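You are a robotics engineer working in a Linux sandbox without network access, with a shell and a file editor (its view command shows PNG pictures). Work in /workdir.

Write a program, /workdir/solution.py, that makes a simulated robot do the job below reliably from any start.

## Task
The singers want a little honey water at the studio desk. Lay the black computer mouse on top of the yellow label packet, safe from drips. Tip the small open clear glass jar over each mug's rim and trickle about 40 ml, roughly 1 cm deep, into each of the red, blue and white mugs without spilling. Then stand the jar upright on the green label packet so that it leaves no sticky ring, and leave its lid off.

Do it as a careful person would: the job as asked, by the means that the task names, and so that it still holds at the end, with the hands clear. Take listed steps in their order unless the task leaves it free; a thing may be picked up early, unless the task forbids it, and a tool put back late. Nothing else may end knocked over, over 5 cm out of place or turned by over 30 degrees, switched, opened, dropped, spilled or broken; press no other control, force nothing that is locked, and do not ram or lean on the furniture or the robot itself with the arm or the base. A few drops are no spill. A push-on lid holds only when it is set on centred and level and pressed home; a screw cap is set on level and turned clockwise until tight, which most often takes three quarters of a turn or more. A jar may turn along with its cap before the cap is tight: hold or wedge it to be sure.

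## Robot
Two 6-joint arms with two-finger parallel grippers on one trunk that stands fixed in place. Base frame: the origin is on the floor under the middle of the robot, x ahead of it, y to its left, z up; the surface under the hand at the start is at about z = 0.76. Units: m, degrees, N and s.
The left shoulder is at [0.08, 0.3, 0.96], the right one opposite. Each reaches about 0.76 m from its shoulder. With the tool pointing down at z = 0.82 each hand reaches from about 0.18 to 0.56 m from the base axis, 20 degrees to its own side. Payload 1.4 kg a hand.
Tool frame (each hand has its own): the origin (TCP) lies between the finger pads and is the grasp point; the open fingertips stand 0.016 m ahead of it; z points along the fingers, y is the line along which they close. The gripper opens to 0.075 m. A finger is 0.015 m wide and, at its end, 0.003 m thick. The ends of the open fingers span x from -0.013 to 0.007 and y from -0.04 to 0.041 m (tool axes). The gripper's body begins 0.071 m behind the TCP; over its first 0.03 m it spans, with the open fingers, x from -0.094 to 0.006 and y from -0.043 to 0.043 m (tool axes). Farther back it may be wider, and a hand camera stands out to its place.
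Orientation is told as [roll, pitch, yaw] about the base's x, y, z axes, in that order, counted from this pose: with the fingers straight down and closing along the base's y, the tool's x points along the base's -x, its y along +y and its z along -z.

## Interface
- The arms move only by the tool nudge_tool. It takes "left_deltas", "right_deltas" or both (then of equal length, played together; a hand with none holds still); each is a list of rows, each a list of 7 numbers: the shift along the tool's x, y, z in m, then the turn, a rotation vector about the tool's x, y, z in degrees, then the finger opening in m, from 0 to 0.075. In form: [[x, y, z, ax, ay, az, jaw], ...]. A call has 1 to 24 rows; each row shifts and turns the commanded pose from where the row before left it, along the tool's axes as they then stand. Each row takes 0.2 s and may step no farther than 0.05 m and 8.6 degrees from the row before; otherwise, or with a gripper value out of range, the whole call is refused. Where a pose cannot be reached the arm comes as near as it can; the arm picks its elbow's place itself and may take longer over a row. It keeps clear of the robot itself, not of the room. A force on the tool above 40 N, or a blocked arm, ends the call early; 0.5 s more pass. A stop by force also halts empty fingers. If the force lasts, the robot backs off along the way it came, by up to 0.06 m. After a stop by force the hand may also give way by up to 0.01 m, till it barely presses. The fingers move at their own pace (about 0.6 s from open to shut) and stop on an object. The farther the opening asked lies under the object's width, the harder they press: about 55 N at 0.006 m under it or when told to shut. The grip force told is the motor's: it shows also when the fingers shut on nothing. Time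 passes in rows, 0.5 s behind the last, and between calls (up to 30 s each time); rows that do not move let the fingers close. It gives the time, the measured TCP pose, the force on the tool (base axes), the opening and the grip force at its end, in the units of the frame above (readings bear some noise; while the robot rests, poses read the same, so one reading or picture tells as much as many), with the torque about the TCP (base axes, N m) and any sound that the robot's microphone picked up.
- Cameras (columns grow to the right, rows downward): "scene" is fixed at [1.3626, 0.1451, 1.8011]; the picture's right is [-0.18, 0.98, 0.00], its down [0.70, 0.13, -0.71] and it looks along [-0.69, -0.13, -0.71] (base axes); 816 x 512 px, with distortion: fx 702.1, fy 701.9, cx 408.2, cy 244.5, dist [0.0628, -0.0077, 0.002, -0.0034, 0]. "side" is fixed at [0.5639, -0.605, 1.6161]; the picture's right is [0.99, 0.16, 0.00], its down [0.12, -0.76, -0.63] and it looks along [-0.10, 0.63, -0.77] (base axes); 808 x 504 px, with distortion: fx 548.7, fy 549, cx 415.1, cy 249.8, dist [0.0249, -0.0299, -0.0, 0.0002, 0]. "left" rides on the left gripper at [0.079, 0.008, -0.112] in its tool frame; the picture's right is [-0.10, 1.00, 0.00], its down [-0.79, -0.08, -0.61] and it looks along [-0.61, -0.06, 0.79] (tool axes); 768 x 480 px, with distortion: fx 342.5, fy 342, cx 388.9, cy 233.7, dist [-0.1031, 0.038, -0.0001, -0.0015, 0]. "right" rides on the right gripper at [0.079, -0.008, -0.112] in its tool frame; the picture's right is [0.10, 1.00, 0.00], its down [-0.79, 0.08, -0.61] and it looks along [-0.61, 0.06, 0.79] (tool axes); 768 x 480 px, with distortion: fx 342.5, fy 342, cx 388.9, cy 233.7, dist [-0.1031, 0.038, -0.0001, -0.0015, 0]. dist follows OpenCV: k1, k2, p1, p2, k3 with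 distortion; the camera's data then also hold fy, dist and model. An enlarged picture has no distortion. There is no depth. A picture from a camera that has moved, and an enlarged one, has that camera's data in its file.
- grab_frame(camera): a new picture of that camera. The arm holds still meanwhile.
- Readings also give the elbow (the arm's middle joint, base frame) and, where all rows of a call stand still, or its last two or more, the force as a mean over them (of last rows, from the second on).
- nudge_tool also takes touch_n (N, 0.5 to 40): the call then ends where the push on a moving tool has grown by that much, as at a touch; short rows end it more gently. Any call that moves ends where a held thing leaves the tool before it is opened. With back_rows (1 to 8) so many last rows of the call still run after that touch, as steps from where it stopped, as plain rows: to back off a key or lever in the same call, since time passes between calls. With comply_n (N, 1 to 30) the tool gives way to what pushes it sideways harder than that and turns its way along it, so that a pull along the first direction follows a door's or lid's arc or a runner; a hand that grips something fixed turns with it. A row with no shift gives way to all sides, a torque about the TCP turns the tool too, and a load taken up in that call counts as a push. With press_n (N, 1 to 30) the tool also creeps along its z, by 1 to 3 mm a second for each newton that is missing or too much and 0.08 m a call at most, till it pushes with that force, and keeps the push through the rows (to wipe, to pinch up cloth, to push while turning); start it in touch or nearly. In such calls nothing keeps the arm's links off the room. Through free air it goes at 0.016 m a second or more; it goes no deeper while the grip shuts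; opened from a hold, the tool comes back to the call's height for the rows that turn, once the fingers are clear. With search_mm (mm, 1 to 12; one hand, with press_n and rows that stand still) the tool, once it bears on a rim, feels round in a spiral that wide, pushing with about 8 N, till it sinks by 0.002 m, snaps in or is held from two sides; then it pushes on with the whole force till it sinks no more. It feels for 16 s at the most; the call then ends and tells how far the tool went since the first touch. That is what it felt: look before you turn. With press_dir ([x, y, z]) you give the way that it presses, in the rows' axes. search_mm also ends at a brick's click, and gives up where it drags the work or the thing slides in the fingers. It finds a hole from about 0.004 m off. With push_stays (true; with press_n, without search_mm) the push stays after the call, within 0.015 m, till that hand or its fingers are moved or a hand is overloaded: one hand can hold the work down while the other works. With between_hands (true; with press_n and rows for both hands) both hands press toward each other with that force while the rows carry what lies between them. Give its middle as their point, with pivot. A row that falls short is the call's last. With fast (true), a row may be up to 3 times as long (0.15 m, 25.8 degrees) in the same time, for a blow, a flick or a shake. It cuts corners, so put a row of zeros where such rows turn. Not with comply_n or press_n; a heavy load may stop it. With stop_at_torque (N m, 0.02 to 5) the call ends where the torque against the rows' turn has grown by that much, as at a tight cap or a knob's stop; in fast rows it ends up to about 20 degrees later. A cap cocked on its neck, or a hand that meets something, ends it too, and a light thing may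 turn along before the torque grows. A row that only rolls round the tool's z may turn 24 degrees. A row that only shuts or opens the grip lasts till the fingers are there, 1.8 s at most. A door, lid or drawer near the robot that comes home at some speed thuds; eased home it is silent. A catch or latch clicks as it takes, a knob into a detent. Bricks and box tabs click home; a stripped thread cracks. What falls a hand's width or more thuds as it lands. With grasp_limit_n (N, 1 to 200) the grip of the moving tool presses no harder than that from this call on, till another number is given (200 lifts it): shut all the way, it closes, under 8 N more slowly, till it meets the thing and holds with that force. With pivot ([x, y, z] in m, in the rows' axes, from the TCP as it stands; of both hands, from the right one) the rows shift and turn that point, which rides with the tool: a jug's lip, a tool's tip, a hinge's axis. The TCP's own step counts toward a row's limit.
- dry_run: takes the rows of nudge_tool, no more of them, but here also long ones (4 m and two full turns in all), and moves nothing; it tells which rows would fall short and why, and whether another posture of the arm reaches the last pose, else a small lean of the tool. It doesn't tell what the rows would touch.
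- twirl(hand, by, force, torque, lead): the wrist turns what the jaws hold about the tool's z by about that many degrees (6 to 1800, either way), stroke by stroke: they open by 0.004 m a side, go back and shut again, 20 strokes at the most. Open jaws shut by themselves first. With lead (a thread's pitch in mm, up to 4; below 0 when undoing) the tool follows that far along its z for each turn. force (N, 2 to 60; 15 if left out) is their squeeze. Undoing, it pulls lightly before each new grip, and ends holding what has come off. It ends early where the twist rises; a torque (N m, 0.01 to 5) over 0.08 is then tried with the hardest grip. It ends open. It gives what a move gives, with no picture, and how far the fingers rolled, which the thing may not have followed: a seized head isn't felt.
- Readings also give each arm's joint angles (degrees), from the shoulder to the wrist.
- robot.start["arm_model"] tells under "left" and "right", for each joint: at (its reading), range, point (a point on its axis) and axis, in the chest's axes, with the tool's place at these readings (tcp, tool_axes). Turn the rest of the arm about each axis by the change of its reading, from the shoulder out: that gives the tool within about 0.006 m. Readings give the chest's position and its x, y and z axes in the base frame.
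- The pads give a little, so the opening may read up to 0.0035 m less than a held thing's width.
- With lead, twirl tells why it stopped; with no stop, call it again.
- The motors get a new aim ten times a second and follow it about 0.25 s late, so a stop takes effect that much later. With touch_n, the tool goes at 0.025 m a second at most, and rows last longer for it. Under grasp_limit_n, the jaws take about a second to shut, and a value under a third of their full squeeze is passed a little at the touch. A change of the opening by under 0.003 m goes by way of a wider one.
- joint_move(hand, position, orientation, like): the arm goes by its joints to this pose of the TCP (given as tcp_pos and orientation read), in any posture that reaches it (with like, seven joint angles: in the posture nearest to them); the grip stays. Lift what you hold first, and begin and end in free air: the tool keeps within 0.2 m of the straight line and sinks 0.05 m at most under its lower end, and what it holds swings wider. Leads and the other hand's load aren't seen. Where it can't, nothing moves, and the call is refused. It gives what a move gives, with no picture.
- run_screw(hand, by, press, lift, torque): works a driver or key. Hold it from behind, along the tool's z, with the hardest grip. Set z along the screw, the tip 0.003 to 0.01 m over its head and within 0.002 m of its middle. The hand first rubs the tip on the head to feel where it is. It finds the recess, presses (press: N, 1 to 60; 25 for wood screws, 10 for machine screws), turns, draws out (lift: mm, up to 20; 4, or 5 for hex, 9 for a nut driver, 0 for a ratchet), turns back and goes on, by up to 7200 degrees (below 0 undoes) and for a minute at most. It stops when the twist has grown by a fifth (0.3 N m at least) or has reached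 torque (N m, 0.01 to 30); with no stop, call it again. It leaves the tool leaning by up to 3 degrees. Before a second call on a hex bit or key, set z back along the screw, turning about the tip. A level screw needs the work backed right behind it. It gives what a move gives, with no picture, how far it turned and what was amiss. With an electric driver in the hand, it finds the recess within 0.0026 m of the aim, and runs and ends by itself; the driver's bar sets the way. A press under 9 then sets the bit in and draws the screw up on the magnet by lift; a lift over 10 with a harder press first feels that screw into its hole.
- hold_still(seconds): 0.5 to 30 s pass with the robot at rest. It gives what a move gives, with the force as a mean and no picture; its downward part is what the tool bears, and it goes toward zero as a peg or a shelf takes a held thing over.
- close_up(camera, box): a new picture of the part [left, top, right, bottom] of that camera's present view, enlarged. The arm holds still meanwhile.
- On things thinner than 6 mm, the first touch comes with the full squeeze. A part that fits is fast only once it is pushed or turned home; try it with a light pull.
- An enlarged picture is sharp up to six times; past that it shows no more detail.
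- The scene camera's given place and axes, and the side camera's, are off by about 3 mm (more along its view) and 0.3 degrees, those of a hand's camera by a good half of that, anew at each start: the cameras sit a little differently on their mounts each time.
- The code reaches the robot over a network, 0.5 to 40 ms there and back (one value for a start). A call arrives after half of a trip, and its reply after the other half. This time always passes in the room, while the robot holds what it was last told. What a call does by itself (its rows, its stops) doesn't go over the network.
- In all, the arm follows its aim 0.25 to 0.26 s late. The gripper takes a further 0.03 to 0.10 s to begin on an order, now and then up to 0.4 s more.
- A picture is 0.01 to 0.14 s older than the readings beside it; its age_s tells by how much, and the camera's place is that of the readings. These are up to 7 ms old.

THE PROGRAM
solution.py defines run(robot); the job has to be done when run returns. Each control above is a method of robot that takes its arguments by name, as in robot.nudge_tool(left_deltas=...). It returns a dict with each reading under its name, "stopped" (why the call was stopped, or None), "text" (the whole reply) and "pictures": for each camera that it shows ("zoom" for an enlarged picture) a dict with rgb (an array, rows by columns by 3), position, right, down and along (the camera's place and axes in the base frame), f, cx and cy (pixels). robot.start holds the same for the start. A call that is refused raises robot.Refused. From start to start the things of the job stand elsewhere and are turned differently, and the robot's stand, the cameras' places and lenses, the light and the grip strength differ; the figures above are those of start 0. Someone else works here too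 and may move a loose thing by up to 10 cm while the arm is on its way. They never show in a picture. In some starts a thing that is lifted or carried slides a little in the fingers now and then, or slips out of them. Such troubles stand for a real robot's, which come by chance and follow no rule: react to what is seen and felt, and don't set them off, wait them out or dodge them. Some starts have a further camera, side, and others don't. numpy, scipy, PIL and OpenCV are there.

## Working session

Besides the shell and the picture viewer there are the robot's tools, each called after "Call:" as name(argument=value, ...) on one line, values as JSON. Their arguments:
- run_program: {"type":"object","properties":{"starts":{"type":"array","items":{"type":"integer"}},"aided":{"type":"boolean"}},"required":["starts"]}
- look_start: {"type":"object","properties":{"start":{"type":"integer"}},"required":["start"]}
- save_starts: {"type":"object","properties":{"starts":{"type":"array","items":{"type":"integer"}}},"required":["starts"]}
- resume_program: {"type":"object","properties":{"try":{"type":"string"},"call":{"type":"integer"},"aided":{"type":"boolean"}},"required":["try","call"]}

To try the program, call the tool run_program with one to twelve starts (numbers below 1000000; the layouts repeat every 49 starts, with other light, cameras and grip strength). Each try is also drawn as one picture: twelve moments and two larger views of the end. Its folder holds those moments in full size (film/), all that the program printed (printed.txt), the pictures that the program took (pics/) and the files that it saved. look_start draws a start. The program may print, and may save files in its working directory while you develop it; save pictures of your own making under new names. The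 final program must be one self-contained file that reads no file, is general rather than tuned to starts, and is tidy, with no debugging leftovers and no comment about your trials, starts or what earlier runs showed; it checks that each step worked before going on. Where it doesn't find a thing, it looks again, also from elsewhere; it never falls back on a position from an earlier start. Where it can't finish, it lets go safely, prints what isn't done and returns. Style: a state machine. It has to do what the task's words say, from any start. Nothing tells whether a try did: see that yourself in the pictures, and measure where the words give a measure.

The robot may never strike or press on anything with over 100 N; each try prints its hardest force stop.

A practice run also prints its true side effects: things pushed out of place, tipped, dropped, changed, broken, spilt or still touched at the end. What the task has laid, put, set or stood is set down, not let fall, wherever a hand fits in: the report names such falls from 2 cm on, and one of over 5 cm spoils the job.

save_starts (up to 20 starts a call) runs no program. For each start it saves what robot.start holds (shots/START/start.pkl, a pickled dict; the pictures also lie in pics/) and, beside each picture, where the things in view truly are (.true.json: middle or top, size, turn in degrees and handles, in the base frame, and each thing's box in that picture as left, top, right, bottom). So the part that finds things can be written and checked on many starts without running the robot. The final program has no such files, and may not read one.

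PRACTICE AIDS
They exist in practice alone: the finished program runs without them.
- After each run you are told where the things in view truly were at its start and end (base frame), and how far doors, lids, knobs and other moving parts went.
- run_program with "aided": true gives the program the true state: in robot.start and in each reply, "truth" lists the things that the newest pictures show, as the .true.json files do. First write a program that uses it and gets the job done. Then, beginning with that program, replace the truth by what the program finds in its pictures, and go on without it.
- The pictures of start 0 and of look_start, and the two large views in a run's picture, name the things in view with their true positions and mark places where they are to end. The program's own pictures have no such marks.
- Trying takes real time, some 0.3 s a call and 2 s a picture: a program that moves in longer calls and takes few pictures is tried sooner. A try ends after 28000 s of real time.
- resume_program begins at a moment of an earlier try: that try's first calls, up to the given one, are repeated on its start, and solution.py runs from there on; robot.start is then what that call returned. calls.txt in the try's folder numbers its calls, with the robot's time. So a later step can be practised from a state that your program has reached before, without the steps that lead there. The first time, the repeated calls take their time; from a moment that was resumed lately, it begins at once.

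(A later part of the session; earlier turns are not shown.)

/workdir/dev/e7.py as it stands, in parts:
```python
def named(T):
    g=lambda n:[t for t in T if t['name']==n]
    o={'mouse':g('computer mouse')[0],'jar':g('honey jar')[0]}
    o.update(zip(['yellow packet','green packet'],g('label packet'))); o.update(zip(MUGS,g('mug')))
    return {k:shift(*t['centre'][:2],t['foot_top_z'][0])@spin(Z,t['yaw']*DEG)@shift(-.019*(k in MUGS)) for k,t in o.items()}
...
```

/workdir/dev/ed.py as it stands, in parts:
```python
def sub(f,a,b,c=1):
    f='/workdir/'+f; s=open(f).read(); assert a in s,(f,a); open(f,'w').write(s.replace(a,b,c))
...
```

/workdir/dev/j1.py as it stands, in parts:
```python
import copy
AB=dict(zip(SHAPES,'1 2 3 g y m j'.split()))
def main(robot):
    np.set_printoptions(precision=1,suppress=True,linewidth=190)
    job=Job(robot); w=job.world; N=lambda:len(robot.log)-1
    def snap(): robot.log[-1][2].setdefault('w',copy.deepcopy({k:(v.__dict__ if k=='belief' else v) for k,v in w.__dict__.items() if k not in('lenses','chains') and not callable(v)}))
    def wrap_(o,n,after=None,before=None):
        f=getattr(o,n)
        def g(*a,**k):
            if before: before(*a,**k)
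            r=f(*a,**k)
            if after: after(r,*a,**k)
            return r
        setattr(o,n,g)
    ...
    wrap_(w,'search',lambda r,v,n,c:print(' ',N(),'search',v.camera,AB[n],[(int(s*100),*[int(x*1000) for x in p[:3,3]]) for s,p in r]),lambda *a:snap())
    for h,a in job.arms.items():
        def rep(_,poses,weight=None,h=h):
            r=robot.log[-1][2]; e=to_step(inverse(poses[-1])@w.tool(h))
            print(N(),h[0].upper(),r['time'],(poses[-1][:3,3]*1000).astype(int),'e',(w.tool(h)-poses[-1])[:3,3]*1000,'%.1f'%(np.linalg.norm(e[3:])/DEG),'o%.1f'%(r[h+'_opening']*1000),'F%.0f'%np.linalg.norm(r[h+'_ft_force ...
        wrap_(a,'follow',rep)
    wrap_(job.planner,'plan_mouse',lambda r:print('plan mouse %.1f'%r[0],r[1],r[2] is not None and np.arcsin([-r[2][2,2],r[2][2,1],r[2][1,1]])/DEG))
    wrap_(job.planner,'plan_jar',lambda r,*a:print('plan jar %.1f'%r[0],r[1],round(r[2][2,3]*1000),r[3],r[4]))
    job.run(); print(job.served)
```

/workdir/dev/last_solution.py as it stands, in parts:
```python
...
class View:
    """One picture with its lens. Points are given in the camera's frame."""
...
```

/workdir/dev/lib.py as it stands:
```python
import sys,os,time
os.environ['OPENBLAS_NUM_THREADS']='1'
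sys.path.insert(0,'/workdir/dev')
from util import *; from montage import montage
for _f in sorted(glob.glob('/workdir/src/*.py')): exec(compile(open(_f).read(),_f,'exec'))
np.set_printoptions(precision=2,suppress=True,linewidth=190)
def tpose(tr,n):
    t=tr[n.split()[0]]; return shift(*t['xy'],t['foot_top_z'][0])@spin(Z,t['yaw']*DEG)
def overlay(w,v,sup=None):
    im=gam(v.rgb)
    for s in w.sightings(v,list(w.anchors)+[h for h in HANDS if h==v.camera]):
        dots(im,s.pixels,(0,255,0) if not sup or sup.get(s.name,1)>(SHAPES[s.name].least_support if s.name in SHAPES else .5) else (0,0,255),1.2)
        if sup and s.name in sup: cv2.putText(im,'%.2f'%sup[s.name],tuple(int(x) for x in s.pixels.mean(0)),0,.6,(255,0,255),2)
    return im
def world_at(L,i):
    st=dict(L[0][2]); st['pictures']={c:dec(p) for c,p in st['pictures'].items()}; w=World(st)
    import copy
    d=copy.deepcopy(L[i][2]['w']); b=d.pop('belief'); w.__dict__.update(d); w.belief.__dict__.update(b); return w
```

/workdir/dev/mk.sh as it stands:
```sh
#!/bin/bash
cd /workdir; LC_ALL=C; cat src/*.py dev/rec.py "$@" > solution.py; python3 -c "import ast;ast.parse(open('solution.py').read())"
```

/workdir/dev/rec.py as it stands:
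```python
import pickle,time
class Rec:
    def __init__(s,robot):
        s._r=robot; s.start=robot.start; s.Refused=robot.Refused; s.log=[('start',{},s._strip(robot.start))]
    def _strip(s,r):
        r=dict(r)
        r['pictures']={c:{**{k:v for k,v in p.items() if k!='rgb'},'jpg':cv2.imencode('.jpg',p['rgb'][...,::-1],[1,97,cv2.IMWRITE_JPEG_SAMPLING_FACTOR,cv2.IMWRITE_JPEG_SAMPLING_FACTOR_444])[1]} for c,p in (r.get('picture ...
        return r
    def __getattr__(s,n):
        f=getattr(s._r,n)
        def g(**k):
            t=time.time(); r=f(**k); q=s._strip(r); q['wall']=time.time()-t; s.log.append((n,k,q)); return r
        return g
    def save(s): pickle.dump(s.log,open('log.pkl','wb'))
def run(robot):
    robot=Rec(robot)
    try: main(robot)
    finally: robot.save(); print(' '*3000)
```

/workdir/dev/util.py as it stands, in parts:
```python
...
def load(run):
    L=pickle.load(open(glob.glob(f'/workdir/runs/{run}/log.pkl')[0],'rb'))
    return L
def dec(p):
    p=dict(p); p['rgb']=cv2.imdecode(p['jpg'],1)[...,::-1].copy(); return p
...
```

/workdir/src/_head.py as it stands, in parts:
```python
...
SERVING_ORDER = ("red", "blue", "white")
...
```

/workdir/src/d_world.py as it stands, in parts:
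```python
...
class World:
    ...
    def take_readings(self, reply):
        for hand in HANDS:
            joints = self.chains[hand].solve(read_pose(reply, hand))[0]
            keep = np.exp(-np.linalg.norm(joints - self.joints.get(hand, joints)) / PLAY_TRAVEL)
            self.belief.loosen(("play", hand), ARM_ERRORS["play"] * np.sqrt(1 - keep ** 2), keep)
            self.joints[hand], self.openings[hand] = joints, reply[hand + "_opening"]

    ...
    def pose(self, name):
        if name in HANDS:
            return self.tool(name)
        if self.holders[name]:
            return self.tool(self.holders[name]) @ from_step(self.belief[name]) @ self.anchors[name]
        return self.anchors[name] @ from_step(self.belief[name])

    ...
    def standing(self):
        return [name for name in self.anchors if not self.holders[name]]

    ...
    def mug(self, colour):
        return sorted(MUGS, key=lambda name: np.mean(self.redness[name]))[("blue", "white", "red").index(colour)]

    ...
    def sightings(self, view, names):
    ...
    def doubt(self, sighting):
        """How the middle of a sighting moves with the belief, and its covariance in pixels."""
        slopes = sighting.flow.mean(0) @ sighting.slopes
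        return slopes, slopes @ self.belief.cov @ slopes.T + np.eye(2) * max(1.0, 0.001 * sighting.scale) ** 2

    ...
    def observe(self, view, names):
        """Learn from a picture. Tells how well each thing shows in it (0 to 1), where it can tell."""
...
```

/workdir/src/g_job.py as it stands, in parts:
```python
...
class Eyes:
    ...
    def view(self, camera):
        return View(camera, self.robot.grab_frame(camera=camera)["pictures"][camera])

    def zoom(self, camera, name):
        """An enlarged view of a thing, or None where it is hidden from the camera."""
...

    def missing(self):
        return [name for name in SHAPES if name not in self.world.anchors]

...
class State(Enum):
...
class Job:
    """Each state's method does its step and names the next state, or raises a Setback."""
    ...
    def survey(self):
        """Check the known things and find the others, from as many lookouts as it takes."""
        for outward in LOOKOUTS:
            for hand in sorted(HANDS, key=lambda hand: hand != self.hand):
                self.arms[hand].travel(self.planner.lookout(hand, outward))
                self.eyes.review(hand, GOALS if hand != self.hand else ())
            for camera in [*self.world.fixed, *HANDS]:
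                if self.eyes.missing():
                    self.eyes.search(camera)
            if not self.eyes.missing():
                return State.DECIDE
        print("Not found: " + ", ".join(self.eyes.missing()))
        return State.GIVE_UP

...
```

```bash
cd /workdir/dev && cat ed.py && python3 - <<'E'
import re
p='/workdir/src/g_job.py'; s=open(p).read()
old='''            if not self.eyes.missing():
                return State.DECIDE
        print("Not found'''
new='''            if not self.eyes.missing():
                self.eyes.align()
                return State.DECIDE
        print("Not found'''
assert old in s; s=s.replace(old,new)
old='''    def missing(self):'''
new='''    def align(self):
        """Learn from all things together how each fixed camera sits on its mount."""
        for camera in self.world.fixed:
            self.world.observe(self.view(camera), self.world.standing())

    def missing(self):'''
s=s.replace(old,new); open(p,'w').write(s)
E
cat > t18.py <<'E'
from lib import *
# align on the start pictures with the world as it was at the first hand picture after the survey
for run in sys.argv[1:]:
    L=load(run)
    i=next(i for i,(f,k,r) in enumerate(L) if 'w' in r and len(r['w']['anchors'])==7 and f=='grab_frame')
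    w=world_at(L,i); w.take_readings(L[0][2]); tr=named([t for t in L[0][2]['truth'] if 'size' in t])
    def err(): return np.array([(w.pose(n)[:2,3]-tr[n.split()[0]]['xy'])*1000 for n in ('mouse','jar','green packet','yellow packet')]).ravel().round(0)
    print(run,err())
    for c in w.fixed:
        v=View(c,dec(L[0][2]['pictures'][c]))
        def dbt(): return [np.round(np.sqrt(np.diag(w.doubt(s)[1]))/s.scale*1000,1) for s in w.sightings(v,['mouse'])]
        d=dbt(); t=time.time(); s=w.observe(v,w.standing()); print('  ',c,{k[:3]:round(x,2) for k,x in s.items()},d,dbt(),err(),round(time.time()-t,1))
E
python3 t18.py $(cd ../runs; ls -d 016_*) 2>&1 | sed "s/array//g;s/'//g" | cut -c1-220
```

```text
def sub(f,a,b,c=1):
    f='/workdir/'+f; s=open(f).read(); assert a in s,(f,a); open(f,'w').write(s.replace(a,b,c))
def span(f,a,z,b):
    f='/workdir/'+f; s=open(f).read(); i=s.index(a); j=s.index(z,i) if z else len(s); open(f,'w').write(s[:i]+b+s[j:])
016_start1 [ 4.  9.  3. 10.  3.  8.  4.  9.]
   scene {fir: 0.96, sec: 0.89, thi: 0.83, gre: 0.97, yel: 0.94, jar: 0.75, mou: 0.88} [([1.6, 1.6])] [([1.5, 1.5])] [ 3. 10.  3. 10.  3.  8.  3.  9.] 1.0
   side {fir: 0.84, sec: 0.8, thi: 0.9, gre: 0.94, yel: 0.88, mou: 1.0, jar: 0.66} [([7.7, 7.2])] [([2.1, 2.1])] [3. 6. 2. 5. 3. 4. 3. 5.] 1.1
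016_start10 [ 1. -1.  2. -2.  2. -2.  2. -2.]
   scene {sec: 0.9, thi: 0.82, gre: 0.98, yel: 0.97, fir: 0.93, mou: 0.79, jar: 0.83} [([1.7, 1.7])] [([1.6, 1.6])] [-0. -1.  1. -2.  1. -2.  1. -2.] 1.0
   side {sec: 0.82, thi: 0.89, gre: 0.92, yel: 0.82, fir: 0.89, mou: 0.97, jar: 0.73} [([10. , 10.1])] [([2.5, 2.5])] [-0. -1.  1. -2.  1. -2.  1. -2.] 1.1
016_start11 [ 0. -2. -0. -2. -1. -2. -1. -3.]
   scene {fir: 0.98, sec: 0.9, thi: 0.97, gre: 0.96, yel: 0.95, mou: 1.0, jar: 0.82} [([1.6, 1.6])] [([1.5, 1.6])] [-0. -2. -1. -2. -1. -1. -1. -2.] 1.0
   side {sec: 0.91, fir: 0.96, mou: 0.91, jar: 0.88} [([12.5, 12.4])] [([3.5, 3.3])] [-1. -1. -2. -1. -2. -0. -2. -1.] 0.7
016_start15 [-1.  0.  0.  2.  0.  3. -0.  1.]
   scene {fir: 0.9, sec: 0.98, thi: 0.93, gre: 0.93, yel: 0.94, mou: 1.0, jar: 0.82} [([1.7, 1.8])] [([1.7, 1.7])] [-1.  1.  0.  2.  1.  3. -0.  2.] 1.0
   side {fir: 0.82, sec: 0.9, thi: 0.86, gre: 0.97, yel: 0.9, mou: 1.0, jar: 0.73} [([8.6, 8. ])] [([2.5, 2.4])] [0. 1. 1. 1. 1. 2. 0. 1.] 1.0
016_start19 [6. 8. 6. 5. 6. 5. 6. 5.]
   scene {fir: 0.91, sec: 0.93, thi: 0.92, gre: 0.95, yel: 0.95, jar: 0.87, mou: 0.98} [([2.1, 2.1])] [([2.1, 2.1])] [6. 8. 6. 6. 6. 5. 6. 5.] 1.0
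   side {fir: 0.97, thi: 0.87, gre: 0.95, sec: 0.97, yel: 0.92, mou: 1.0, jar: 0.82} [([9.1, 9.2])] [([2. , 2.1])] [4. 7. 4. 4. 4. 4. 4. 4.] 1.0
016_start21 [ 8.  3.  5. -1.  5. -0.  5.  1.]
   scene {fir: 0.87, sec: 0.79, thi: 0.86, yel: 0.98, gre: 0.97, jar: 0.84, mou: 0.97} [([2.3, 2.3])] [([2.3, 2.2])] [7. 4. 4. 0. 5. 0. 5. 2.] 1.0
   side {yel: 0.86, thi: 0.95, mou: 1.0, fir: 0.87, jar: 0.65} [([8.9, 7.6])] [([2.2, 2.1])] [6. 5. 4. 1. 4. 1. 4. 2.] 0.7
016_start22 [-0.  4.  2.  4.  3.  4.  2.  3.]
   scene {sec: 0.93, thi: 0.85, gre: 0.99, fir: 0.93, jar: 0.89, mou: 0.96, yel: 0.92} [([1.8, 1.8])] [([1.8, 1.7])] [-0.  4.  2.  4.  3.  3.  2.  3.] 1.0
   side {sec: 0.84, thi: 0.92, gre: 0.96, yel: 0.97, fir: 0.99, mou: 1.0, jar: 0.88} [([8.7, 7.8])] [([2., 2.])] [-1.  3.  1.  3.  1.  3.  1.  2.] 1.1
016_start30 [4. 2. 4. 3. 4. 3. 4. 3.]
   scene {fir: 0.99, sec: 0.87, thi: 0.9, gre: 0.98, yel: 0.95, mou: 0.85, jar: 0.8} [([1.7, 1.7])] [([1.6, 1.6])] [3. 2. 3. 3. 3. 3. 3. 3.] 0.9
   side {fir: 0.97, sec: 0.86, gre: 0.93, thi: 0.94, mou: 1.0, jar: 0.77} [([7.6, 7.8])] [([2. , 2.1])] [3. 2. 3. 4. 3. 3. 3. 4.] 0.8
016_start35 [-0.  0. -1. -2. -0. -2. -1. -2.]
   scene {fir: 0.9, sec: 0.9, thi: 0.87, gre: 0.98, yel: 0.95, mou: 0.9, jar: 0.89} [([1.8, 1.8])] [([1.8, 1.8])] [-1.  0. -1. -2. -1. -2. -2. -2.] 0.9
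   side {sec: 0.92, gre: 0.98, yel: 0.93, mou: 1.0, jar: 0.91, thi: 1.0} [([7.9, 7.6])] [([1.9, 1.9])] [-1.  1. -1. -1. -1. -1. -2. -1.] 0.7
016_start4 [-2.  6. -1.  5. -1.  6. -1.  5.]
   scene {fir: 0.94, thi: 0.93, gre: 0.9, sec: 0.91, jar: 0.82, mou: 1.0} [([2.5, 2.5])] [([2.5, 2.5])] [-1.  6. -1.  5. -1.  6. -1.  6.] 0.8
   side {fir: 0.95, thi: 0.9, yel: 0.94, sec: 0.95, gre: 0.98, mou: 1.0, jar: 0.81} [([8.4, 8.3])] [([2. , 1.9])] [-1.  5. -1.  5. -0.  6. -0.  5.] 0.9
016_start6 [ 4. -1.  4. -1.  4. -1.  4. -1.]
   scene {sec: 1.0, thi: 0.87, gre: 0.97, fir: 0.95, mou: 1.0, jar: 0.84, yel: 0.88} [([1.6, 1.6])] [([1.6, 1.6])] [ 4. -1.  5. -2.  4. -1.  4. -2.] 0.9
   side {sec: 0.9, thi: 0.91, gre: 0.96, yel: 0.97, fir: 0.83, mou: 1.0, jar: 0.8} [([7.7, 7. ])] [([1.8, 1.8])] [ 3.  0.  3. -0.  3. -0.  3. -1.] 0.9
016_start9 [13. -2. 10. -3.  9. -3. 11. -3.]
   scene {fir: 0.96, thi: 0.9, yel: 0.88, gre: 0.95, sec: 0.85, jar: 0.73, mou: 0.98} [([2.8, 2.7])] [([2.7, 2.7])] [12. -1.  9. -3.  9. -3. 10. -3.] 0.9
   side {yel: 0.75, mou: 1.0, jar: 0.78, gre: 0.82, fir: 0.98, thi: 0.83} [([10.4,  9.1])] [([2.5, 2.4])] [ 7. -3.  5. -5.  5. -5.  5. -5.] 0.7
```

```bash
cd /workdir; for d in shots/*; do ls $d/pics | grep -q side || echo -n "$d "; done; echo; ls shots | tr '\n' ' '; cd dev; python3 - <<'E'
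from util import *
import os
for r in sorted(os.listdir('../runs')):
    try: L=load(r)
    except Exception: continue
    if 'side' not in L[0][2]['pictures']: print(r,'no side')
E
```

```text
0 1 10 11 12 13 14 15 16 17 18 19 2 20 21 22 23 24 25 26 27 28 29 3 30 31 32 33 34 35 4 49 5 50 6 61 62 7 8 9 013_start22 no side
014_start35 no side
015_start35 no side
```

```bash
cd /workdir/dev && python3 - <<'E'
from ed import *
sub('dev/j1.py',"    job=Job(robot); w=job.world","""    if DROP and int(abs(robot.start['pictures']['scene']['position'][0])*1e4)%DROP==0:
        robot.start=dict(robot.start); robot.start['pictures']={c:p for c,p in robot.start['pictures'].items() if c!='side'}; robot.log[0][2]['pictures'].pop('side',0); print('NO SIDE')
    job=Job(robot); w=job.world""")
sub('dev/j1.py',"import copy\n","import copy\nDROP=2\n")
sub('dev/j1.py',"    job.run(); print(job.served)","""    done=[]
    def mugs(tag):
        if tag in done: return
        done.append(tag)
        for c in w.fixed:
            for col in SERVING_ORDER:
                if len(w.anchors)==7 and job.eyes.zoom(c,w.mug(col)): snap(); robot.log[-1][2]['mug']=(tag,col)
    wrap_(job,'decide',before=lambda:mugs('before'))
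    job.run(); print({k:round(float(v)) for k,v in job.served.items()}); mugs('after')""")
E
cd ..; dev/mk.sh dev/j1.py
```

```text
(no output)
```

Call:
run_program(starts=[14,16,18,20,23,24,25,26,27,29], aided=true)

```text
start 14: the program ran to its end; ended at 270 s after 193 calls; force stops 0; side effects: none; picture: runs/017_start14/film.png
truly, at the start (base frame, m): computer mouse middle [0.506, 0.194, 0.777], turned -9.0 degrees; label packet middle [0.536, 0.074, 0.77], turned 169.0 degrees; honey jar middle [0.47, -0.033, 0.808], turned 44.0 degrees; mug middle [0.715, 0.057, 0.807], turned -33.0 degrees; mug middle [0.672, -0.244, 0.807], turned 5.0 degrees; mug middle [0.493, -0.303, 0.807], turned -121.0 degrees; label packet middle [0.59, -0.06, 0.77], turned 0.0 degrees; enter key middle [0.526, 0.444, 0.779], slid to -0.0 (shut 0.0, open 0.002); lid middle [0.65, -0.35, 0.767], turned -90.0 degrees; space key middle [0.493, 0.591, 0.779], slid to -0.0 (shut 0.0, open 0.002); computer keyboard middle [0.535, 0.58, 0.772], turned -90.0 degrees; keyboard g five key middle [0.754, 0.262, 0.8], turned to -0.0 degrees (shut 0.0, open 2.0); keyboard d five key middle [0.754, 0.337, 0.8], turned to -0.0 degrees (shut 0.0, open 2.0); keyboard a five key middle [0.754, 0.237, 0.8], turned to -0.0 degrees (shut 0.0, open 2.0); keyboard f five key middle [0.763, 0.289, 0.8], turned to -0.0 degrees (shut 0.0, open 2.0); keyboard e five key middle [0.763, 0.31, 0.8], turned to -0.0 degrees (shut 0.0, open 2.0)
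truly, at the end (base frame, m): computer mouse middle [0.538, 0.073, 0.797], turned 80.0 degrees; label packet middle [0.536, 0.074, 0.77], turned 169.0 degrees; honey jar middle [0.59, -0.06, 0.828], turned 44.0 degrees; mug middle [0.715, 0.057, 0.807], turned -33.0 degrees; mug middle [0.672, -0.244, 0.807], turned 5.0 degrees; mug middle [0.493, -0.303, 0.807], turned -121.0 degrees; label packet middle [0.59, -0.06, 0.77], turned 0.0 degrees; space key middle [0.493, 0.591, 0.779], slid to -0.0 (shut 0.0, open 0.002); computer keyboard middle [0.535, 0.58, 0.772], turned -90.0 degrees; enter key middle [0.526, 0.444, 0.779], slid to -0.0 (shut 0.0, open 0.002)
truly, parts that move: enter key slides from 0 (shut) to 2 (open) mm: -0 at the start, -0 to -0 on the way, -0 at the end; space key slides from 0 (shut) to 2 (open) mm: -0 at the start, -0 to -0 on the way, -0 at the end; keyboard g five key turns from 0 (shut) to 2 (open) degrees: -0 at the start, -0 to -0 on the way, -0 at the end; keyboard d five key turns from 0 (shut) to 2 (open) degrees: -0 at the start, -0 to -0 on the way, -0 at the end; keyboard a five key turns from 0 (shut) to 2 (open) degrees: -0 at the start, -0 to -0 on the way, -0 at the end; keyboard f five key turns from 0 (shut) to 2 (open) degrees: -0 at the start, -0 to -0 on the way, -0 at the end; keyboard e five key turns from 0 (shut) to 2 (open) degrees: -0 at the start, -0 to -0 on the way, -0 at the end; keyboard b five key turns from 0 (shut) to 2 (open) degrees: -0 at the start, -0 to -0 on the way, -0 at the end

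start 16: the program ran to its end; ended at 222 s after 150 calls; force stops 0; side effects: none; picture: runs/017_start16/film.png
truly, at the start (base frame, m): computer mouse middle [0.531, 0.313, 0.777], turned -144.0 degrees; label packet middle [0.425, 0.119, 0.77], turned -32.0 degrees; honey jar middle [0.461, -0.051, 0.808], turned 124.0 degrees; mug middle [0.607, 0.087, 0.807], turned -129.0 degrees; mug middle [0.64, -0.226, 0.807], turned -65.0 degrees; mug middle [0.478, -0.195, 0.807], turned -140.0 degrees; label packet middle [0.59, -0.06, 0.77], turned 0.0 degrees; space key middle [0.493, 0.591, 0.779], slid to -0.0 (shut 0.0, open 0.002); computer keyboard middle [0.535, 0.58, 0.772], turned -90.0 degrees; enter key middle [0.526, 0.444, 0.779], slid to -0.0 (shut 0.0, open 0.002); lid middle [0.65, -0.35, 0.767], turned -90.0 degrees; keyboard d four key middle [0.754, 0.512, 0.8], turned to -0.0 degrees (shut 0.0, open 2.0); keyboard a three key middle [0.754, 0.587, 0.8], turned to -0.0 degrees (shut 0.0, open 2.0); keyboard g three key middle [0.754, 0.612, 0.8], turned to -0.0 degrees (shut 0.0, open 2.0); keyboard c four key middle [0.763, 0.539, 0.8], turned to -0.0 degrees (shut 0.0, open 2.0); keyboard b three key middle [0.763, 0.56, 0.8], turned to -0.0 degrees (shut 0.0, open 2.0)
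truly, at the end (base frame, m): computer mouse middle [0.428, 0.116, 0.797], turned -122.0 degrees; label packet middle [0.424, 0.115, 0.77], turned -31.0 degrees; honey jar middle [0.587, -0.058, 0.828], turned 70.0 degrees; mug middle [0.607, 0.087, 0.807], turned -129.0 degrees; mug middle [0.64, -0.226, 0.807], turned -65.0 degrees; mug middle [0.478, -0.195, 0.807], turned -140.0 degrees; label packet middle [0.59, -0.06, 0.77], turned 0.0 degrees; space key middle [0.493, 0.591, 0.779], slid to -0.0 (shut 0.0, open 0.002); computer keyboard middle [0.535, 0.58, 0.772], turned -90.0 degrees; enter key middle [0.526, 0.444, 0.779], slid to -0.0 (shut 0.0, open 0.002)
truly, parts that move: space key slides from 0 (shut) to 2 (open) mm: -0 at the start, -0 to -0 on the way, -0 at the end; enter key slides from 0 (shut) to 2 (open) mm: -0 at the start, -0 to -0 on the way, -0 at the end; keyboard d four key turns from 0 (shut) to 2 (open) degrees: -0 at the start, -0 to -0 on the way, -0 at the end; keyboard a three key turns from 0 (shut) to 2 (open) degrees: -0 at the start, -0 to -0 on the way, -0 at the end; keyboard g three key turns from 0 (shut) to 2 (open) degrees: -0 at the start, -0 to -0 on the way, -0 at the end; keyboard c four key turns from 0 (shut) to 2 (open) degrees: -0 at the start, -0 to -0 on the way, -0 at the end; keyboard b three key turns from 0 (shut) to 2 (open) degrees: -0 at the start, -0 to -0 on the way, -0 at the end; keyboard d five key turns from 0 (shut) to 2 (open) degrees: -0 at the start, -0 to -0 on the way, -0 at the end

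start 18: the program ran to its end; ended at 232 s after 166 calls; force stops 0; side effects: none; picture: runs/017_start18/film.png
truly, at the start (base frame, m): computer mouse middle [0.588, 0.247, 0.777], turned 41.0 degrees; label packet middle [0.381, 0.075, 0.77], turned 95.0 degrees; honey jar middle [0.414, -0.099, 0.808], turned -37.0 degrees; mug middle [0.727, 0.011, 0.807], turned -8.0 degrees; mug middle [0.679, -0.213, 0.807], turned 41.0 degrees; mug middle [0.456, -0.277, 0.807], turned -132.0 degrees; label packet middle [0.586, 0.002, 0.77], turned 98.0 degrees; enter key middle [0.526, 0.444, 0.779], slid to -0.0 (shut 0.0, open 0.002); lid middle [0.65, -0.35, 0.767], turned -90.0 degrees; space key middle [0.493, 0.591, 0.779], slid to -0.0 (shut 0.0, open 0.002); computer keyboard middle [0.535, 0.58, 0.772], turned -90.0 degrees; keyboard g five key middle [0.754, 0.262, 0.8], turned to -0.0 degrees (shut 0.0, open 2.0); keyboard d five key middle [0.754, 0.337, 0.8], turned to -0.0 degrees (shut 0.0, open 2.0); keyboard a five key middle [0.754, 0.237, 0.8], turned to -0.0 degrees (shut 0.0, open 2.0); keyboard f five key middle [0.763, 0.289, 0.8], turned to -0.0 degrees (shut 0.0, open 2.0); keyboard e five key middle [0.763, 0.31, 0.8], turned to -0.0 degrees (shut 0.0, open 2.0)
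truly, at the end (base frame, m): computer mouse middle [0.38, 0.069, 0.797], turned 4.0 degrees; label packet middle [0.38, 0.073, 0.77], turned 95.0 degrees; honey jar middle [0.585, 0.002, 0.828], turned -38.0 degrees; mug middle [0.727, 0.011, 0.807], turned -8.0 degrees; mug middle [0.679, -0.213, 0.807], turned 41.0 degrees; mug middle [0.456, -0.277, 0.807], turned -132.0 degrees; label packet middle [0.586, 0.002, 0.77], turned 98.0 degrees; space key middle [0.493, 0.591, 0.779], slid to -0.0 (shut 0.0, open 0.002); enter key middle [0.526, 0.444, 0.779], slid to -0.0 (shut 0.0, open 0.002); computer keyboard middle [0.535, 0.58, 0.772], turned -90.0 degrees
truly, parts that move: enter key slides from 0 (shut) to 2 (open) mm: -0 at the start, -0 to -0 on the way, -0 at the end; space key slides from 0 (shut) to 2 (open) mm: -0 at the start, -0 to -0 on the way, -0 at the end; keyboard g five key turns from 0 (shut) to 2 (open) degrees: -0 at the start, -0 to -0 on the way, -0 at the end; keyboard d five key turns from 0 (shut) to 2 (open) degrees: -0 at the start, -0 to -0 on the way, -0 at the end; keyboard a five key turns from 0 (shut) to 2 (open) degrees: -0 at the start, -0 to -0 on the way, -0 at the end; keyboard f five key turns from 0 (shut) to 2 (open) degrees: -0 at the start, -0 to -0 on the way, -0 at the end; keyboard e five key turns from 0 (shut) to 2 (open) degrees: -0 at the start, -0 to -0 on the way, -0 at the end; keyboard b five key turns from 0 (shut) to 2 (open) degrees: -0 at the start, -0 to -0 on the way, -0 at the end

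start 20: the program ran to its end; ended at 231 s after 163 calls; force stops 0; side effects: none; picture: runs/017_start20/film.png
truly, at the start (base frame, m): computer mouse middle [0.52, 0.221, 0.777], turned -95.0 degrees; label packet middle [0.465, 0.033, 0.77], turned 47.0 degrees; honey jar middle [0.416, -0.111, 0.808], turned 72.0 degrees; mug middle [0.636, 0.021, 0.807], turned -174.0 degrees; mug middle [0.724, -0.201, 0.807], turned -93.0 degrees; mug middle [0.541, -0.373, 0.807], turned -168.0 degrees; label packet middle [0.602, -0.134, 0.77], turned -110.0 degrees; enter key middle [0.526, 0.394, 0.779], slid to -0.0 (shut 0.0, open 0.002); space key middle [0.493, 0.541, 0.779], slid to -0.0 (shut 0.0, open 0.002); lid middle [0.65, -0.4, 0.767], turned -90.0 degrees; computer keyboard middle [0.535, 0.53, 0.772], turned -90.0 degrees; keyboard d five key middle [0.754, 0.287, 0.8], turned to -0.0 degrees (shut 0.0, open 2.0); keyboard a four key middle [0.754, 0.362, 0.8], turned to -0.0 degrees (shut 0.0, open 2.0); keyboard c five key middle [0.763, 0.314, 0.8], turned to -0.0 degrees (shut 0.0, open 2.0); keyboard g five key middle [0.754, 0.212, 0.8], turned to -0.0 degrees (shut 0.0, open 2.0); keyboard b four key middle [0.763, 0.335, 0.8], turned to -0.0 degrees (shut 0.0, open 2.0)
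truly, at the end (base frame, m): computer mouse middle [0.46, 0.034, 0.797], turned -52.0 degrees; label packet middle [0.463, 0.034, 0.77], turned 45.0 degrees; honey jar middle [0.603, -0.135, 0.828], turned 17.0 degrees; mug middle [0.636, 0.021, 0.807], turned -174.0 degrees; mug middle [0.724, -0.201, 0.807], turned -93.0 degrees; mug middle [0.541, -0.373, 0.807], turned -168.0 degrees; label packet middle [0.602, -0.134, 0.77], turned -110.0 degrees; space key middle [0.493, 0.541, 0.779], slid to -0.0 (shut 0.0, open 0.002); computer keyboard middle [0.535, 0.53, 0.772], turned -90.0 degrees; enter key middle [0.526, 0.394, 0.779], slid to -0.0 (shut 0.0, open 0.002)
truly, parts that move: enter key slides from 0 (shut) to 2 (open) mm: -0 at the start, -0 to -0 on the way, -0 at the end; space key slides from 0 (shut) to 2 (open) mm: -0 at the start, -0 to -0 on the way, -0 at the end; keyboard d five key turns from 0 (shut) to 2 (open) degrees: -0 at the start, -0 to -0 on the way, -0 at the end; keyboard a four key turns from 0 (shut) to 2 (open) degrees: -0 at the start, -0 to -0 on the way, -0 at the end; keyboard c five key turns from 0 (shut) to 2 (open) degrees: -0 at the start, -0 to -0 on the way, -0 at the end; keyboard g five key turns from 0 (shut) to 2 (open) degrees: -0 at the start, -0 to -0 on the way, -0 at the end; keyboard b four key turns from 0 (shut) to 2 (open) degrees: -0 at the start, -0 to -0 on the way, -0 at the end; keyboard a five key turns from 0 (shut) to 2 (open) degrees: -0 at the start, -0 to -0 on the way, -0 at the end

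start 23: the program ran to its end; ended at 234 s after 166 calls; force stops 0; side effects: none; picture: runs/017_start23/film.png
truly, at the start (base frame, m): computer mouse middle [0.556, 0.29, 0.777], turned 97.0 degrees; label packet middle [0.38, 0.15, 0.77], turned -90.0 degrees; honey jar middle [0.39, 0.02, 0.808], turned 41.0 degrees; mug middle [0.687, 0.043, 0.807], turned 39.0 degrees; mug middle [0.674, -0.126, 0.807], turned 89.0 degrees; mug middle [0.419, -0.302, 0.807], turned 179.0 degrees; label packet middle [0.548, 0.039, 0.77], turned -104.0 degrees; enter key middle [0.476, 0.494, 0.779], slid to -0.0 (shut 0.0, open 0.002); space key middle [0.443, 0.641, 0.779], slid to -0.0 (shut 0.0, open 0.002); computer keyboard middle [0.485, 0.63, 0.772], turned -90.0 degrees; lid middle [0.6, -0.3, 0.767], turned -90.0 degrees; keyboard d four key middle [0.704, 0.562, 0.8], turned to -0.0 degrees (shut 0.0, open 2.0); keyboard g four key middle [0.704, 0.487, 0.8], turned to -0.0 degrees (shut 0.0, open 2.0); keyboard a four key middle [0.704, 0.462, 0.8], turned to -0.0 degrees (shut 0.0, open 2.0); keyboard e four key middle [0.713, 0.535, 0.8], turned to -0.0 degrees (shut 0.0, open 2.0); keyboard f four key middle [0.713, 0.514, 0.8], turned to -0.0 degrees (shut 0.0, open 2.0)
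truly, at the end (base frame, m): computer mouse middle [0.379, 0.144, 0.797], turned -2.0 degrees; label packet middle [0.379, 0.149, 0.77], turned -90.0 degrees; honey jar middle [0.545, 0.04, 0.828], turned -3.0 degrees; mug middle [0.687, 0.043, 0.807], turned 39.0 degrees; mug middle [0.674, -0.126, 0.807], turned 89.0 degrees; mug middle [0.419, -0.302, 0.807], turned 179.0 degrees; label packet middle [0.548, 0.039, 0.77], turned -104.0 degrees; space key middle [0.443, 0.641, 0.779], slid to -0.0 (shut 0.0, open 0.002); enter key middle [0.476, 0.494, 0.779], slid to -0.0 (shut 0.0, open 0.002); computer keyboard middle [0.485, 0.63, 0.772], turned -90.0 degrees
truly, parts that move: enter key slides from 0 (shut) to 2 (open) mm: -0 at the start, -0 to -0 on the way, -0 at the end; space key slides from 0 (shut) to 2 (open) mm: -0 at the start, -0 to -0 on the way, -0 at the end; keyboard d four key turns from 0 (shut) to 2 (open) degrees: -0 at the start, -0 to -0 on the way, -0 at the end; keyboard g four key turns from 0 (shut) to 2 (open) degrees: -0 at the start, -0 to -0 on the way, -0 at the end; keyboard a four key turns from 0 (shut) to 2 (open) degrees: -0 at the start, -0 to -0 on the way, -0 at the end; keyboard e four key turns from 0 (shut) to 2 (open) degrees: -0 at the start, -0 to -0 on the way, -0 at the end; keyboard f four key turns from 0 (shut) to 2 (open) degrees: -0 at the start, -0 to -0 on the way, -0 at the end; keyboard a five key turns from 0 (shut) to 2 (open) degrees: -0 at the start, -0 to -0 on the way, -0 at the end

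start 24: the program ran to its end; ended at 225 s after 156 calls; force stops 0; side effects: none; picture: runs/017_start24/film.png
truly, at the start (base frame, m): computer mouse middle [0.409, 0.152, 0.777], turned 0.0 degrees; label packet middle [0.412, 0.036, 0.77], turned -174.0 degrees; honey jar middle [0.461, -0.146, 0.808], turned -36.0 degrees; mug middle [0.551, 0.066, 0.807], turned 87.0 degrees; mug middle [0.696, -0.239, 0.807], turned 46.0 degrees; mug middle [0.48, -0.301, 0.807], turned -172.0 degrees; label packet middle [0.697, -0.071, 0.77], turned 35.0 degrees; enter key middle [0.526, 0.394, 0.779], slid to -0.0 (shut 0.0, open 0.002); space key middle [0.493, 0.541, 0.779], slid to -0.0 (shut 0.0, open 0.002); computer keyboard middle [0.535, 0.53, 0.772], turned -90.0 degrees; lid middle [0.65, -0.4, 0.767], turned -90.0 degrees; desk writing board middle [0.608, -0.203, 0.679], slid to 0.0 (shut 0.0, open 0.32); keyboard d five key middle [0.754, 0.287, 0.8], turned to -0.0 degrees (shut 0.0, open 2.0); keyboard a four key middle [0.754, 0.362, 0.8], turned to -0.0 degrees (shut 0.0, open 2.0); keyboard c five key middle [0.763, 0.314, 0.8], turned to -0.0 degrees (shut 0.0, open 2.0); keyboard g four key middle [0.754, 0.387, 0.8], turned to -0.0 degrees (shut 0.0, open 2.0)
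truly, at the end (base frame, m): computer mouse middle [0.413, 0.037, 0.797], turned 98.0 degrees; label packet middle [0.412, 0.036, 0.77], turned -174.0 degrees; honey jar middle [0.698, -0.07, 0.828], turned -45.0 degrees; mug middle [0.551, 0.066, 0.807], turned 87.0 degrees; mug middle [0.696, -0.239, 0.807], turned 46.0 degrees; mug middle [0.48, -0.301, 0.807], turned -172.0 degrees; label packet middle [0.697, -0.071, 0.77], turned 35.0 degrees; space key middle [0.493, 0.541, 0.779], slid to -0.0 (shut 0.0, open 0.002); computer keyboard middle [0.535, 0.53, 0.772], turned -90.0 degrees; enter key middle [0.526, 0.394, 0.779], slid to -0.0 (shut 0.0, open 0.002)
truly, parts that move: enter key slides from 0 (shut) to 2 (open) mm: -0 at the start, -0 to -0 on the way, -0 at the end; space key slides from 0 (shut) to 2 (open) mm: -0 at the start, -0 to -0 on the way, -0 at the end; desk writing board slides from 0 (shut) to 320 (open) mm: 0 at the start, 0 to 0 on the way, 0 at the end; keyboard d five key turns from 0 (shut) to 2 (open) degrees: -0 at the start, -0 to -0 on the way, -0 at the end; keyboard a four key turns from 0 (shut) to 2 (open) degrees: -0 at the start, -0 to -0 on the way, -0 at the end; keyboard c five key turns from 0 (shut) to 2 (open) degrees: -0 at the start, -0 to -0 on the way, -0 at the end; keyboard g four key turns from 0 (shut) to 2 (open) degrees: -0 at the start, -0 to -0 on the way, -0 at the end; keyboard a five key turns from 0 (shut) to 2 (open) degrees: -0 at the start, -0 to -0 on the way, -0 at the end

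start 25: the program ran to its end; ended at 218 s after 149 calls; force stops 0; side effects: none; picture: runs/017_start25/film.png
truly, at the start (base frame, m): computer mouse middle [0.531, 0.162, 0.777], turned -172.0 degrees; label packet middle [0.41, 0.051, 0.77], turned -73.0 degrees; honey jar middle [0.442, -0.142, 0.808], turned -3.0 degrees; mug middle [0.588, -0.029, 0.807], turned 179.0 degrees; mug middle [0.737, -0.157, 0.807], turned -3.0 degrees; mug middle [0.467, -0.289, 0.807], turned -176.0 degrees; label packet middle [0.599, -0.141, 0.77], turned -3.0 degrees; enter key middle [0.526, 0.394, 0.779], slid to -0.0 (shut 0.0, open 0.002); space key middle [0.493, 0.541, 0.779], slid to -0.0 (shut 0.0, open 0.002); lid middle [0.65, -0.4, 0.767], turned -90.0 degrees; computer keyboard middle [0.535, 0.53, 0.772], turned -90.0 degrees; keyboard d five key middle [0.754, 0.287, 0.8], turned to -0.0 degrees (shut 0.0, open 2.0); keyboard a four key middle [0.754, 0.362, 0.8], turned to -0.0 degrees (shut 0.0, open 2.0); keyboard c five key middle [0.763, 0.314, 0.8], turned to -0.0 degrees (shut 0.0, open 2.0); keyboard g five key middle [0.754, 0.212, 0.8], turned to -0.0 degrees (shut 0.0, open 2.0); keyboard e five key middle [0.763, 0.26, 0.8], turned to -0.0 degrees (shut 0.0, open 2.0)
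truly, at the end (base frame, m): computer mouse middle [0.413, 0.048, 0.797], turned -162.0 degrees; label packet middle [0.414, 0.05, 0.77], turned -73.0 degrees; honey jar middle [0.598, -0.141, 0.828], turned 2.0 degrees; mug middle [0.588, -0.029, 0.807], turned 179.0 degrees; mug middle [0.737, -0.157, 0.807], turned -3.0 degrees; mug middle [0.467, -0.289, 0.807], turned -176.0 degrees; label packet middle [0.599, -0.141, 0.77], turned -3.0 degrees; space key middle [0.493, 0.541, 0.779], slid to -0.0 (shut 0.0, open 0.002); computer keyboard middle [0.535, 0.53, 0.772], turned -90.0 degrees; enter key middle [0.526, 0.394, 0.779], slid to -0.0 (shut 0.0, open 0.002)
truly, parts that move: enter key slides from 0 (shut) to 2 (open) mm: -0 at the start, -0 to -0 on the way, -0 at the end; space key slides from 0 (shut) to 2 (open) mm: -0 at the start, -0 to -0 on the way, -0 at the end; keyboard d five key turns from 0 (shut) to 2 (open) degrees: -0 at the start, -0 to -0 on the way, -0 at the end; keyboard a four key turns from 0 (shut) to 2 (open) degrees: -0 at the start, -0 to -0 on the way, -0 at the end; keyboard c five key turns from 0 (shut) to 2 (open) degrees: -0 at the start, -0 to -0 on the way, -0 at the end; keyboard g five key turns from 0 (shut) to 2 (open) degrees: -0 at the start, -0 to -0 on the way, -0 at the end; keyboard e five key turns from 0 (shut) to 2 (open) degrees: -0 at the start, -0 to -0 on the way, -0 at the end; keyboard a five key turns from 0 (shut) to 2 (open) degrees: -0 at the start, -0 to -0 on the way, -0 at the end

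start 26: the program ran to its end; ended at 231 s after 162 calls; force stops 0; side effects: none; picture: runs/017_start26/film.png
truly, at the start (base frame, m): computer mouse middle [0.56, 0.276, 0.777], turned 142.0 degrees; label packet middle [0.393, 0.192, 0.77], turned 82.0 degrees; honey jar middle [0.451, 0.054, 0.808], turned 117.0 degrees; mug middle [0.709, 0.113, 0.807], turned -86.0 degrees; mug middle [0.604, -0.133, 0.807], turned -180.0 degrees; mug middle [0.462, -0.246, 0.807], turned -143.0 degrees; label packet middle [0.59, 0.04, 0.77], turned 0.0 degrees; lid middle [0.65, -0.25, 0.767], turned -90.0 degrees; enter key middle [0.526, 0.544, 0.779], slid to -0.0 (shut 0.0, open 0.002); keyboard a five key middle [0.754, 0.337, 0.8], turned to -0.0 degrees (shut 0.0, open 2.0); keyboard g five key middle [0.754, 0.362, 0.8], turned to -0.0 degrees (shut 0.0, open 2.0); keyboard b five key middle [0.763, 0.31, 0.8], turned to -0.0 degrees (shut 0.0, open 2.0); keyboard c six key middle [0.768, 0.287, 0.8], turned to -0.0 degrees (shut 0.0, open 2.0); keyboard f five key middle [0.763, 0.389, 0.8], turned to -0.0 degrees (shut 0.0, open 2.0); keyboard e five key middle [0.763, 0.41, 0.8], turned to -0.0 degrees (shut 0.0, open 2.0); keyboard d five key middle [0.754, 0.437, 0.8], turned to -0.0 degrees (shut 0.0, open 2.0)
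truly, at the end (base frame, m): computer mouse middle [0.395, 0.194, 0.797], turned -6.0 degrees; label packet middle [0.395, 0.192, 0.77], turned 82.0 degrees; honey jar middle [0.591, 0.043, 0.828], turned 111.0 degrees; mug middle [0.709, 0.113, 0.807], turned -86.0 degrees; mug middle [0.604, -0.133, 0.807], turned -180.0 degrees; mug middle [0.462, -0.246, 0.807], turned -143.0 degrees; label packet middle [0.59, 0.04, 0.77], turned 0.0 degrees; enter key middle [0.526, 0.544, 0.779], slid to -0.0 (shut 0.0, open 0.002); space key middle [0.493, 0.691, 0.779], slid to -0.0 (shut 0.0, open 0.002); computer keyboard middle [0.535, 0.68, 0.772], turned -90.0 degrees
truly, parts that move: enter key slides from 0 (shut) to 2 (open) mm: -0 at the start, -0 to -0 on the way, -0 at the end; keyboard a five key turns from 0 (shut) to 2 (open) degrees: -0 at the start, -0 to -0 on the way, -0 at the end; keyboard g five key turns from 0 (shut) to 2 (open) degrees: -0 at the start, -0 to -0 on the way, -0 at the end; keyboard b five key turns from 0 (shut) to 2 (open) degrees: -0 at the start, -0 to -0 on the way, -0 at the end; keyboard c six key turns from 0 (shut) to 2 (open) degrees: -0 at the start, -0 to -0 on the way, -0 at the end; keyboard f five key turns from 0 (shut) to 2 (open) degrees: -0 at the start, -0 to -0 on the way, -0 at the end; keyboard e five key turns from 0 (shut) to 2 (open) degrees: -0 at the start, -0 to -0 on the way, -0 at the end; keyboard d five key turns from 0 (shut) to 2 (open) degrees: -0 at the start, -0 to -0 on the way, -0 at the end

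start 27: the program ran to its end; ended at 229 s after 155 calls; force stops 0; side effects: none; picture: runs/017_start27/film.png
truly, at the start (base frame, m): computer mouse middle [0.532, 0.22, 0.777], turned -47.0 degrees; label packet middle [0.361, 0.162, 0.77], turned -174.0 degrees; honey jar middle [0.356, 0.028, 0.808], turned 47.0 degrees; mug middle [0.621, -0.047, 0.807], turned -11.0 degrees; mug middle [0.622, -0.178, 0.807], turned 53.0 degrees; mug middle [0.429, -0.184, 0.807], turned -16.0 degrees; label packet middle [0.48, 0.052, 0.77], turned 169.0 degrees; lid middle [0.6, -0.3, 0.767], turned -90.0 degrees; enter key middle [0.476, 0.494, 0.779], slid to -0.0 (shut 0.0, open 0.002); keyboard g five key middle [0.704, 0.312, 0.8], turned to -0.0 degrees (shut 0.0, open 2.0); keyboard a five key middle [0.704, 0.287, 0.8], turned to -0.0 degrees (shut 0.0, open 2.0); keyboard f five key middle [0.713, 0.339, 0.8], turned to -0.0 degrees (shut 0.0, open 2.0); keyboard b five key middle [0.713, 0.26, 0.8], turned to -0.0 degrees (shut 0.0, open 2.0); keyboard d five key middle [0.704, 0.387, 0.8], turned to -0.0 degrees (shut 0.0, open 2.0); keyboard e five key middle [0.713, 0.36, 0.8], turned to -0.0 degrees (shut 0.0, open 2.0); keyboard c six key middle [0.718, 0.237, 0.8], turned to -0.0 degrees (shut 0.0, open 2.0)
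truly, at the end (base frame, m): computer mouse middle [0.372, 0.161, 0.797], turned -85.0 degrees; label packet middle [0.363, 0.164, 0.77], turned -174.0 degrees; honey jar middle [0.479, 0.053, 0.828], turned -10.0 degrees; mug middle [0.621, -0.047, 0.807], turned -11.0 degrees; mug middle [0.622, -0.178, 0.807], turned 53.0 degrees; mug middle [0.429, -0.184, 0.807], turned -15.0 degrees; label packet middle [0.48, 0.052, 0.77], turned 169.0 degrees; space key middle [0.443, 0.641, 0.779], slid to -0.0 (shut 0.0, open 0.002); enter key middle [0.476, 0.494, 0.779], slid to -0.0 (shut 0.0, open 0.002); computer keyboard middle [0.485, 0.63, 0.772], turned -90.0 degrees
truly, parts that move: enter key slides from 0 (shut) to 2 (open) mm: -0 at the start, -0 to -0 on the way, -0 at the end; keyboard g five key turns from 0 (shut) to 2 (open) degrees: -0 at the start, -0 to -0 on the way, -0 at the end; keyboard a five key turns from 0 (shut) to 2 (open) degrees: -0 at the start, -0 to -0 on the way, -0 at the end; keyboard f five key turns from 0 (shut) to 2 (open) degrees: -0 at the start, -0 to -0 on the way, -0 at the end; keyboard b five key turns from 0 (shut) to 2 (open) degrees: -0 at the start, -0 to -0 on the way, -0 at the end; keyboard d five key turns from 0 (shut) to 2 (open) degrees: -0 at the start, -0 to -0 on the way, -0 at the end; keyboard e five key turns from 0 (shut) to 2 (open) degrees: -0 at the start, -0 to -0 on the way, -0 at the end; keyboard c six key turns from 0 (shut) to 2 (open) degrees: -0 at the start, -0 to -0 on the way, -0 at the end

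start 29: the program ran to its end; ended at 227 s after 149 calls; force stops 0; side effects: none; picture: runs/017_start29/film.png
truly, at the start (base frame, m): computer mouse middle [0.5, 0.19, 0.777], turned 98.0 degrees; label packet middle [0.416, 0.043, 0.77], turned -112.0 degrees; honey jar middle [0.42, -0.15, 0.808], turned 107.0 degrees; mug middle [0.647, 0.011, 0.807], turned 168.0 degrees; mug middle [0.692, -0.252, 0.807], turned 2.0 degrees; mug middle [0.479, -0.295, 0.807], turned -170.0 degrees; label packet middle [0.525, -0.028, 0.77], turned -82.0 degrees; enter key middle [0.526, 0.394, 0.779], slid to -0.0 (shut 0.0, open 0.002); space key middle [0.493, 0.541, 0.779], slid to -0.0 (shut 0.0, open 0.002); lid middle [0.65, -0.4, 0.767], turned -90.0 degrees; computer keyboard middle [0.535, 0.53, 0.772], turned -90.0 degrees; keyboard d five key middle [0.754, 0.287, 0.8], turned to -0.0 degrees (shut 0.0, open 2.0); keyboard a four key middle [0.754, 0.362, 0.8], turned to -0.0 degrees (shut 0.0, open 2.0); keyboard c five key middle [0.763, 0.314, 0.8], turned to -0.0 degrees (shut 0.0, open 2.0); keyboard b four key middle [0.763, 0.335, 0.8], turned to -0.0 degrees (shut 0.0, open 2.0); keyboard g four key middle [0.754, 0.387, 0.8], turned to -0.0 degrees (shut 0.0, open 2.0)
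truly, at the end (base frame, m): computer mouse middle [0.417, 0.047, 0.797], turned -21.0 degrees; label packet middle [0.415, 0.043, 0.77], turned -112.0 degrees; honey jar middle [0.526, -0.027, 0.828], turned 78.0 degrees; mug middle [0.647, 0.011, 0.807], turned 168.0 degrees; mug middle [0.692, -0.252, 0.807], turned 2.0 degrees; mug middle [0.479, -0.295, 0.807], turned -170.0 degrees; label packet middle [0.525, -0.028, 0.77], turned -82.0 degrees; space key middle [0.493, 0.541, 0.779], slid to -0.0 (shut 0.0, open 0.002); computer keyboard middle [0.535, 0.53, 0.772], turned -90.0 degrees; enter key middle [0.526, 0.394, 0.779], slid to -0.0 (shut 0.0, open 0.002)
truly, parts that move: enter key slides from 0 (shut) to 2 (open) mm: -0 at the start, -0 to -0 on the way, -0 at the end; space key slides from 0 (shut) to 2 (open) mm: -0 at the start, -0 to -0 on the way, -0 at the end; keyboard d five key turns from 0 (shut) to 2 (open) degrees: -0 at the start, -0 to -0 on the way, -0 at the end; keyboard a four key turns from 0 (shut) to 2 (open) degrees: -0 at the start, -0 to -0 on the way, -0 at the end; keyboard c five key turns from 0 (shut) to 2 (open) degrees: -0 at the start, -0 to -0 on the way, -0 at the end; keyboard b four key turns from 0 (shut) to 2 (open) degrees: -0 at the start, -0 to -0 on the way, -0 at the end; keyboard g four key turns from 0 (shut) to 2 (open) degrees: -0 at the start, -0 to -0 on the way, -0 at the end; keyboard g five key turns from 0 (shut) to 2 (open) degrees: -0 at the start, -0 to -0 on the way, -0 at the end
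```

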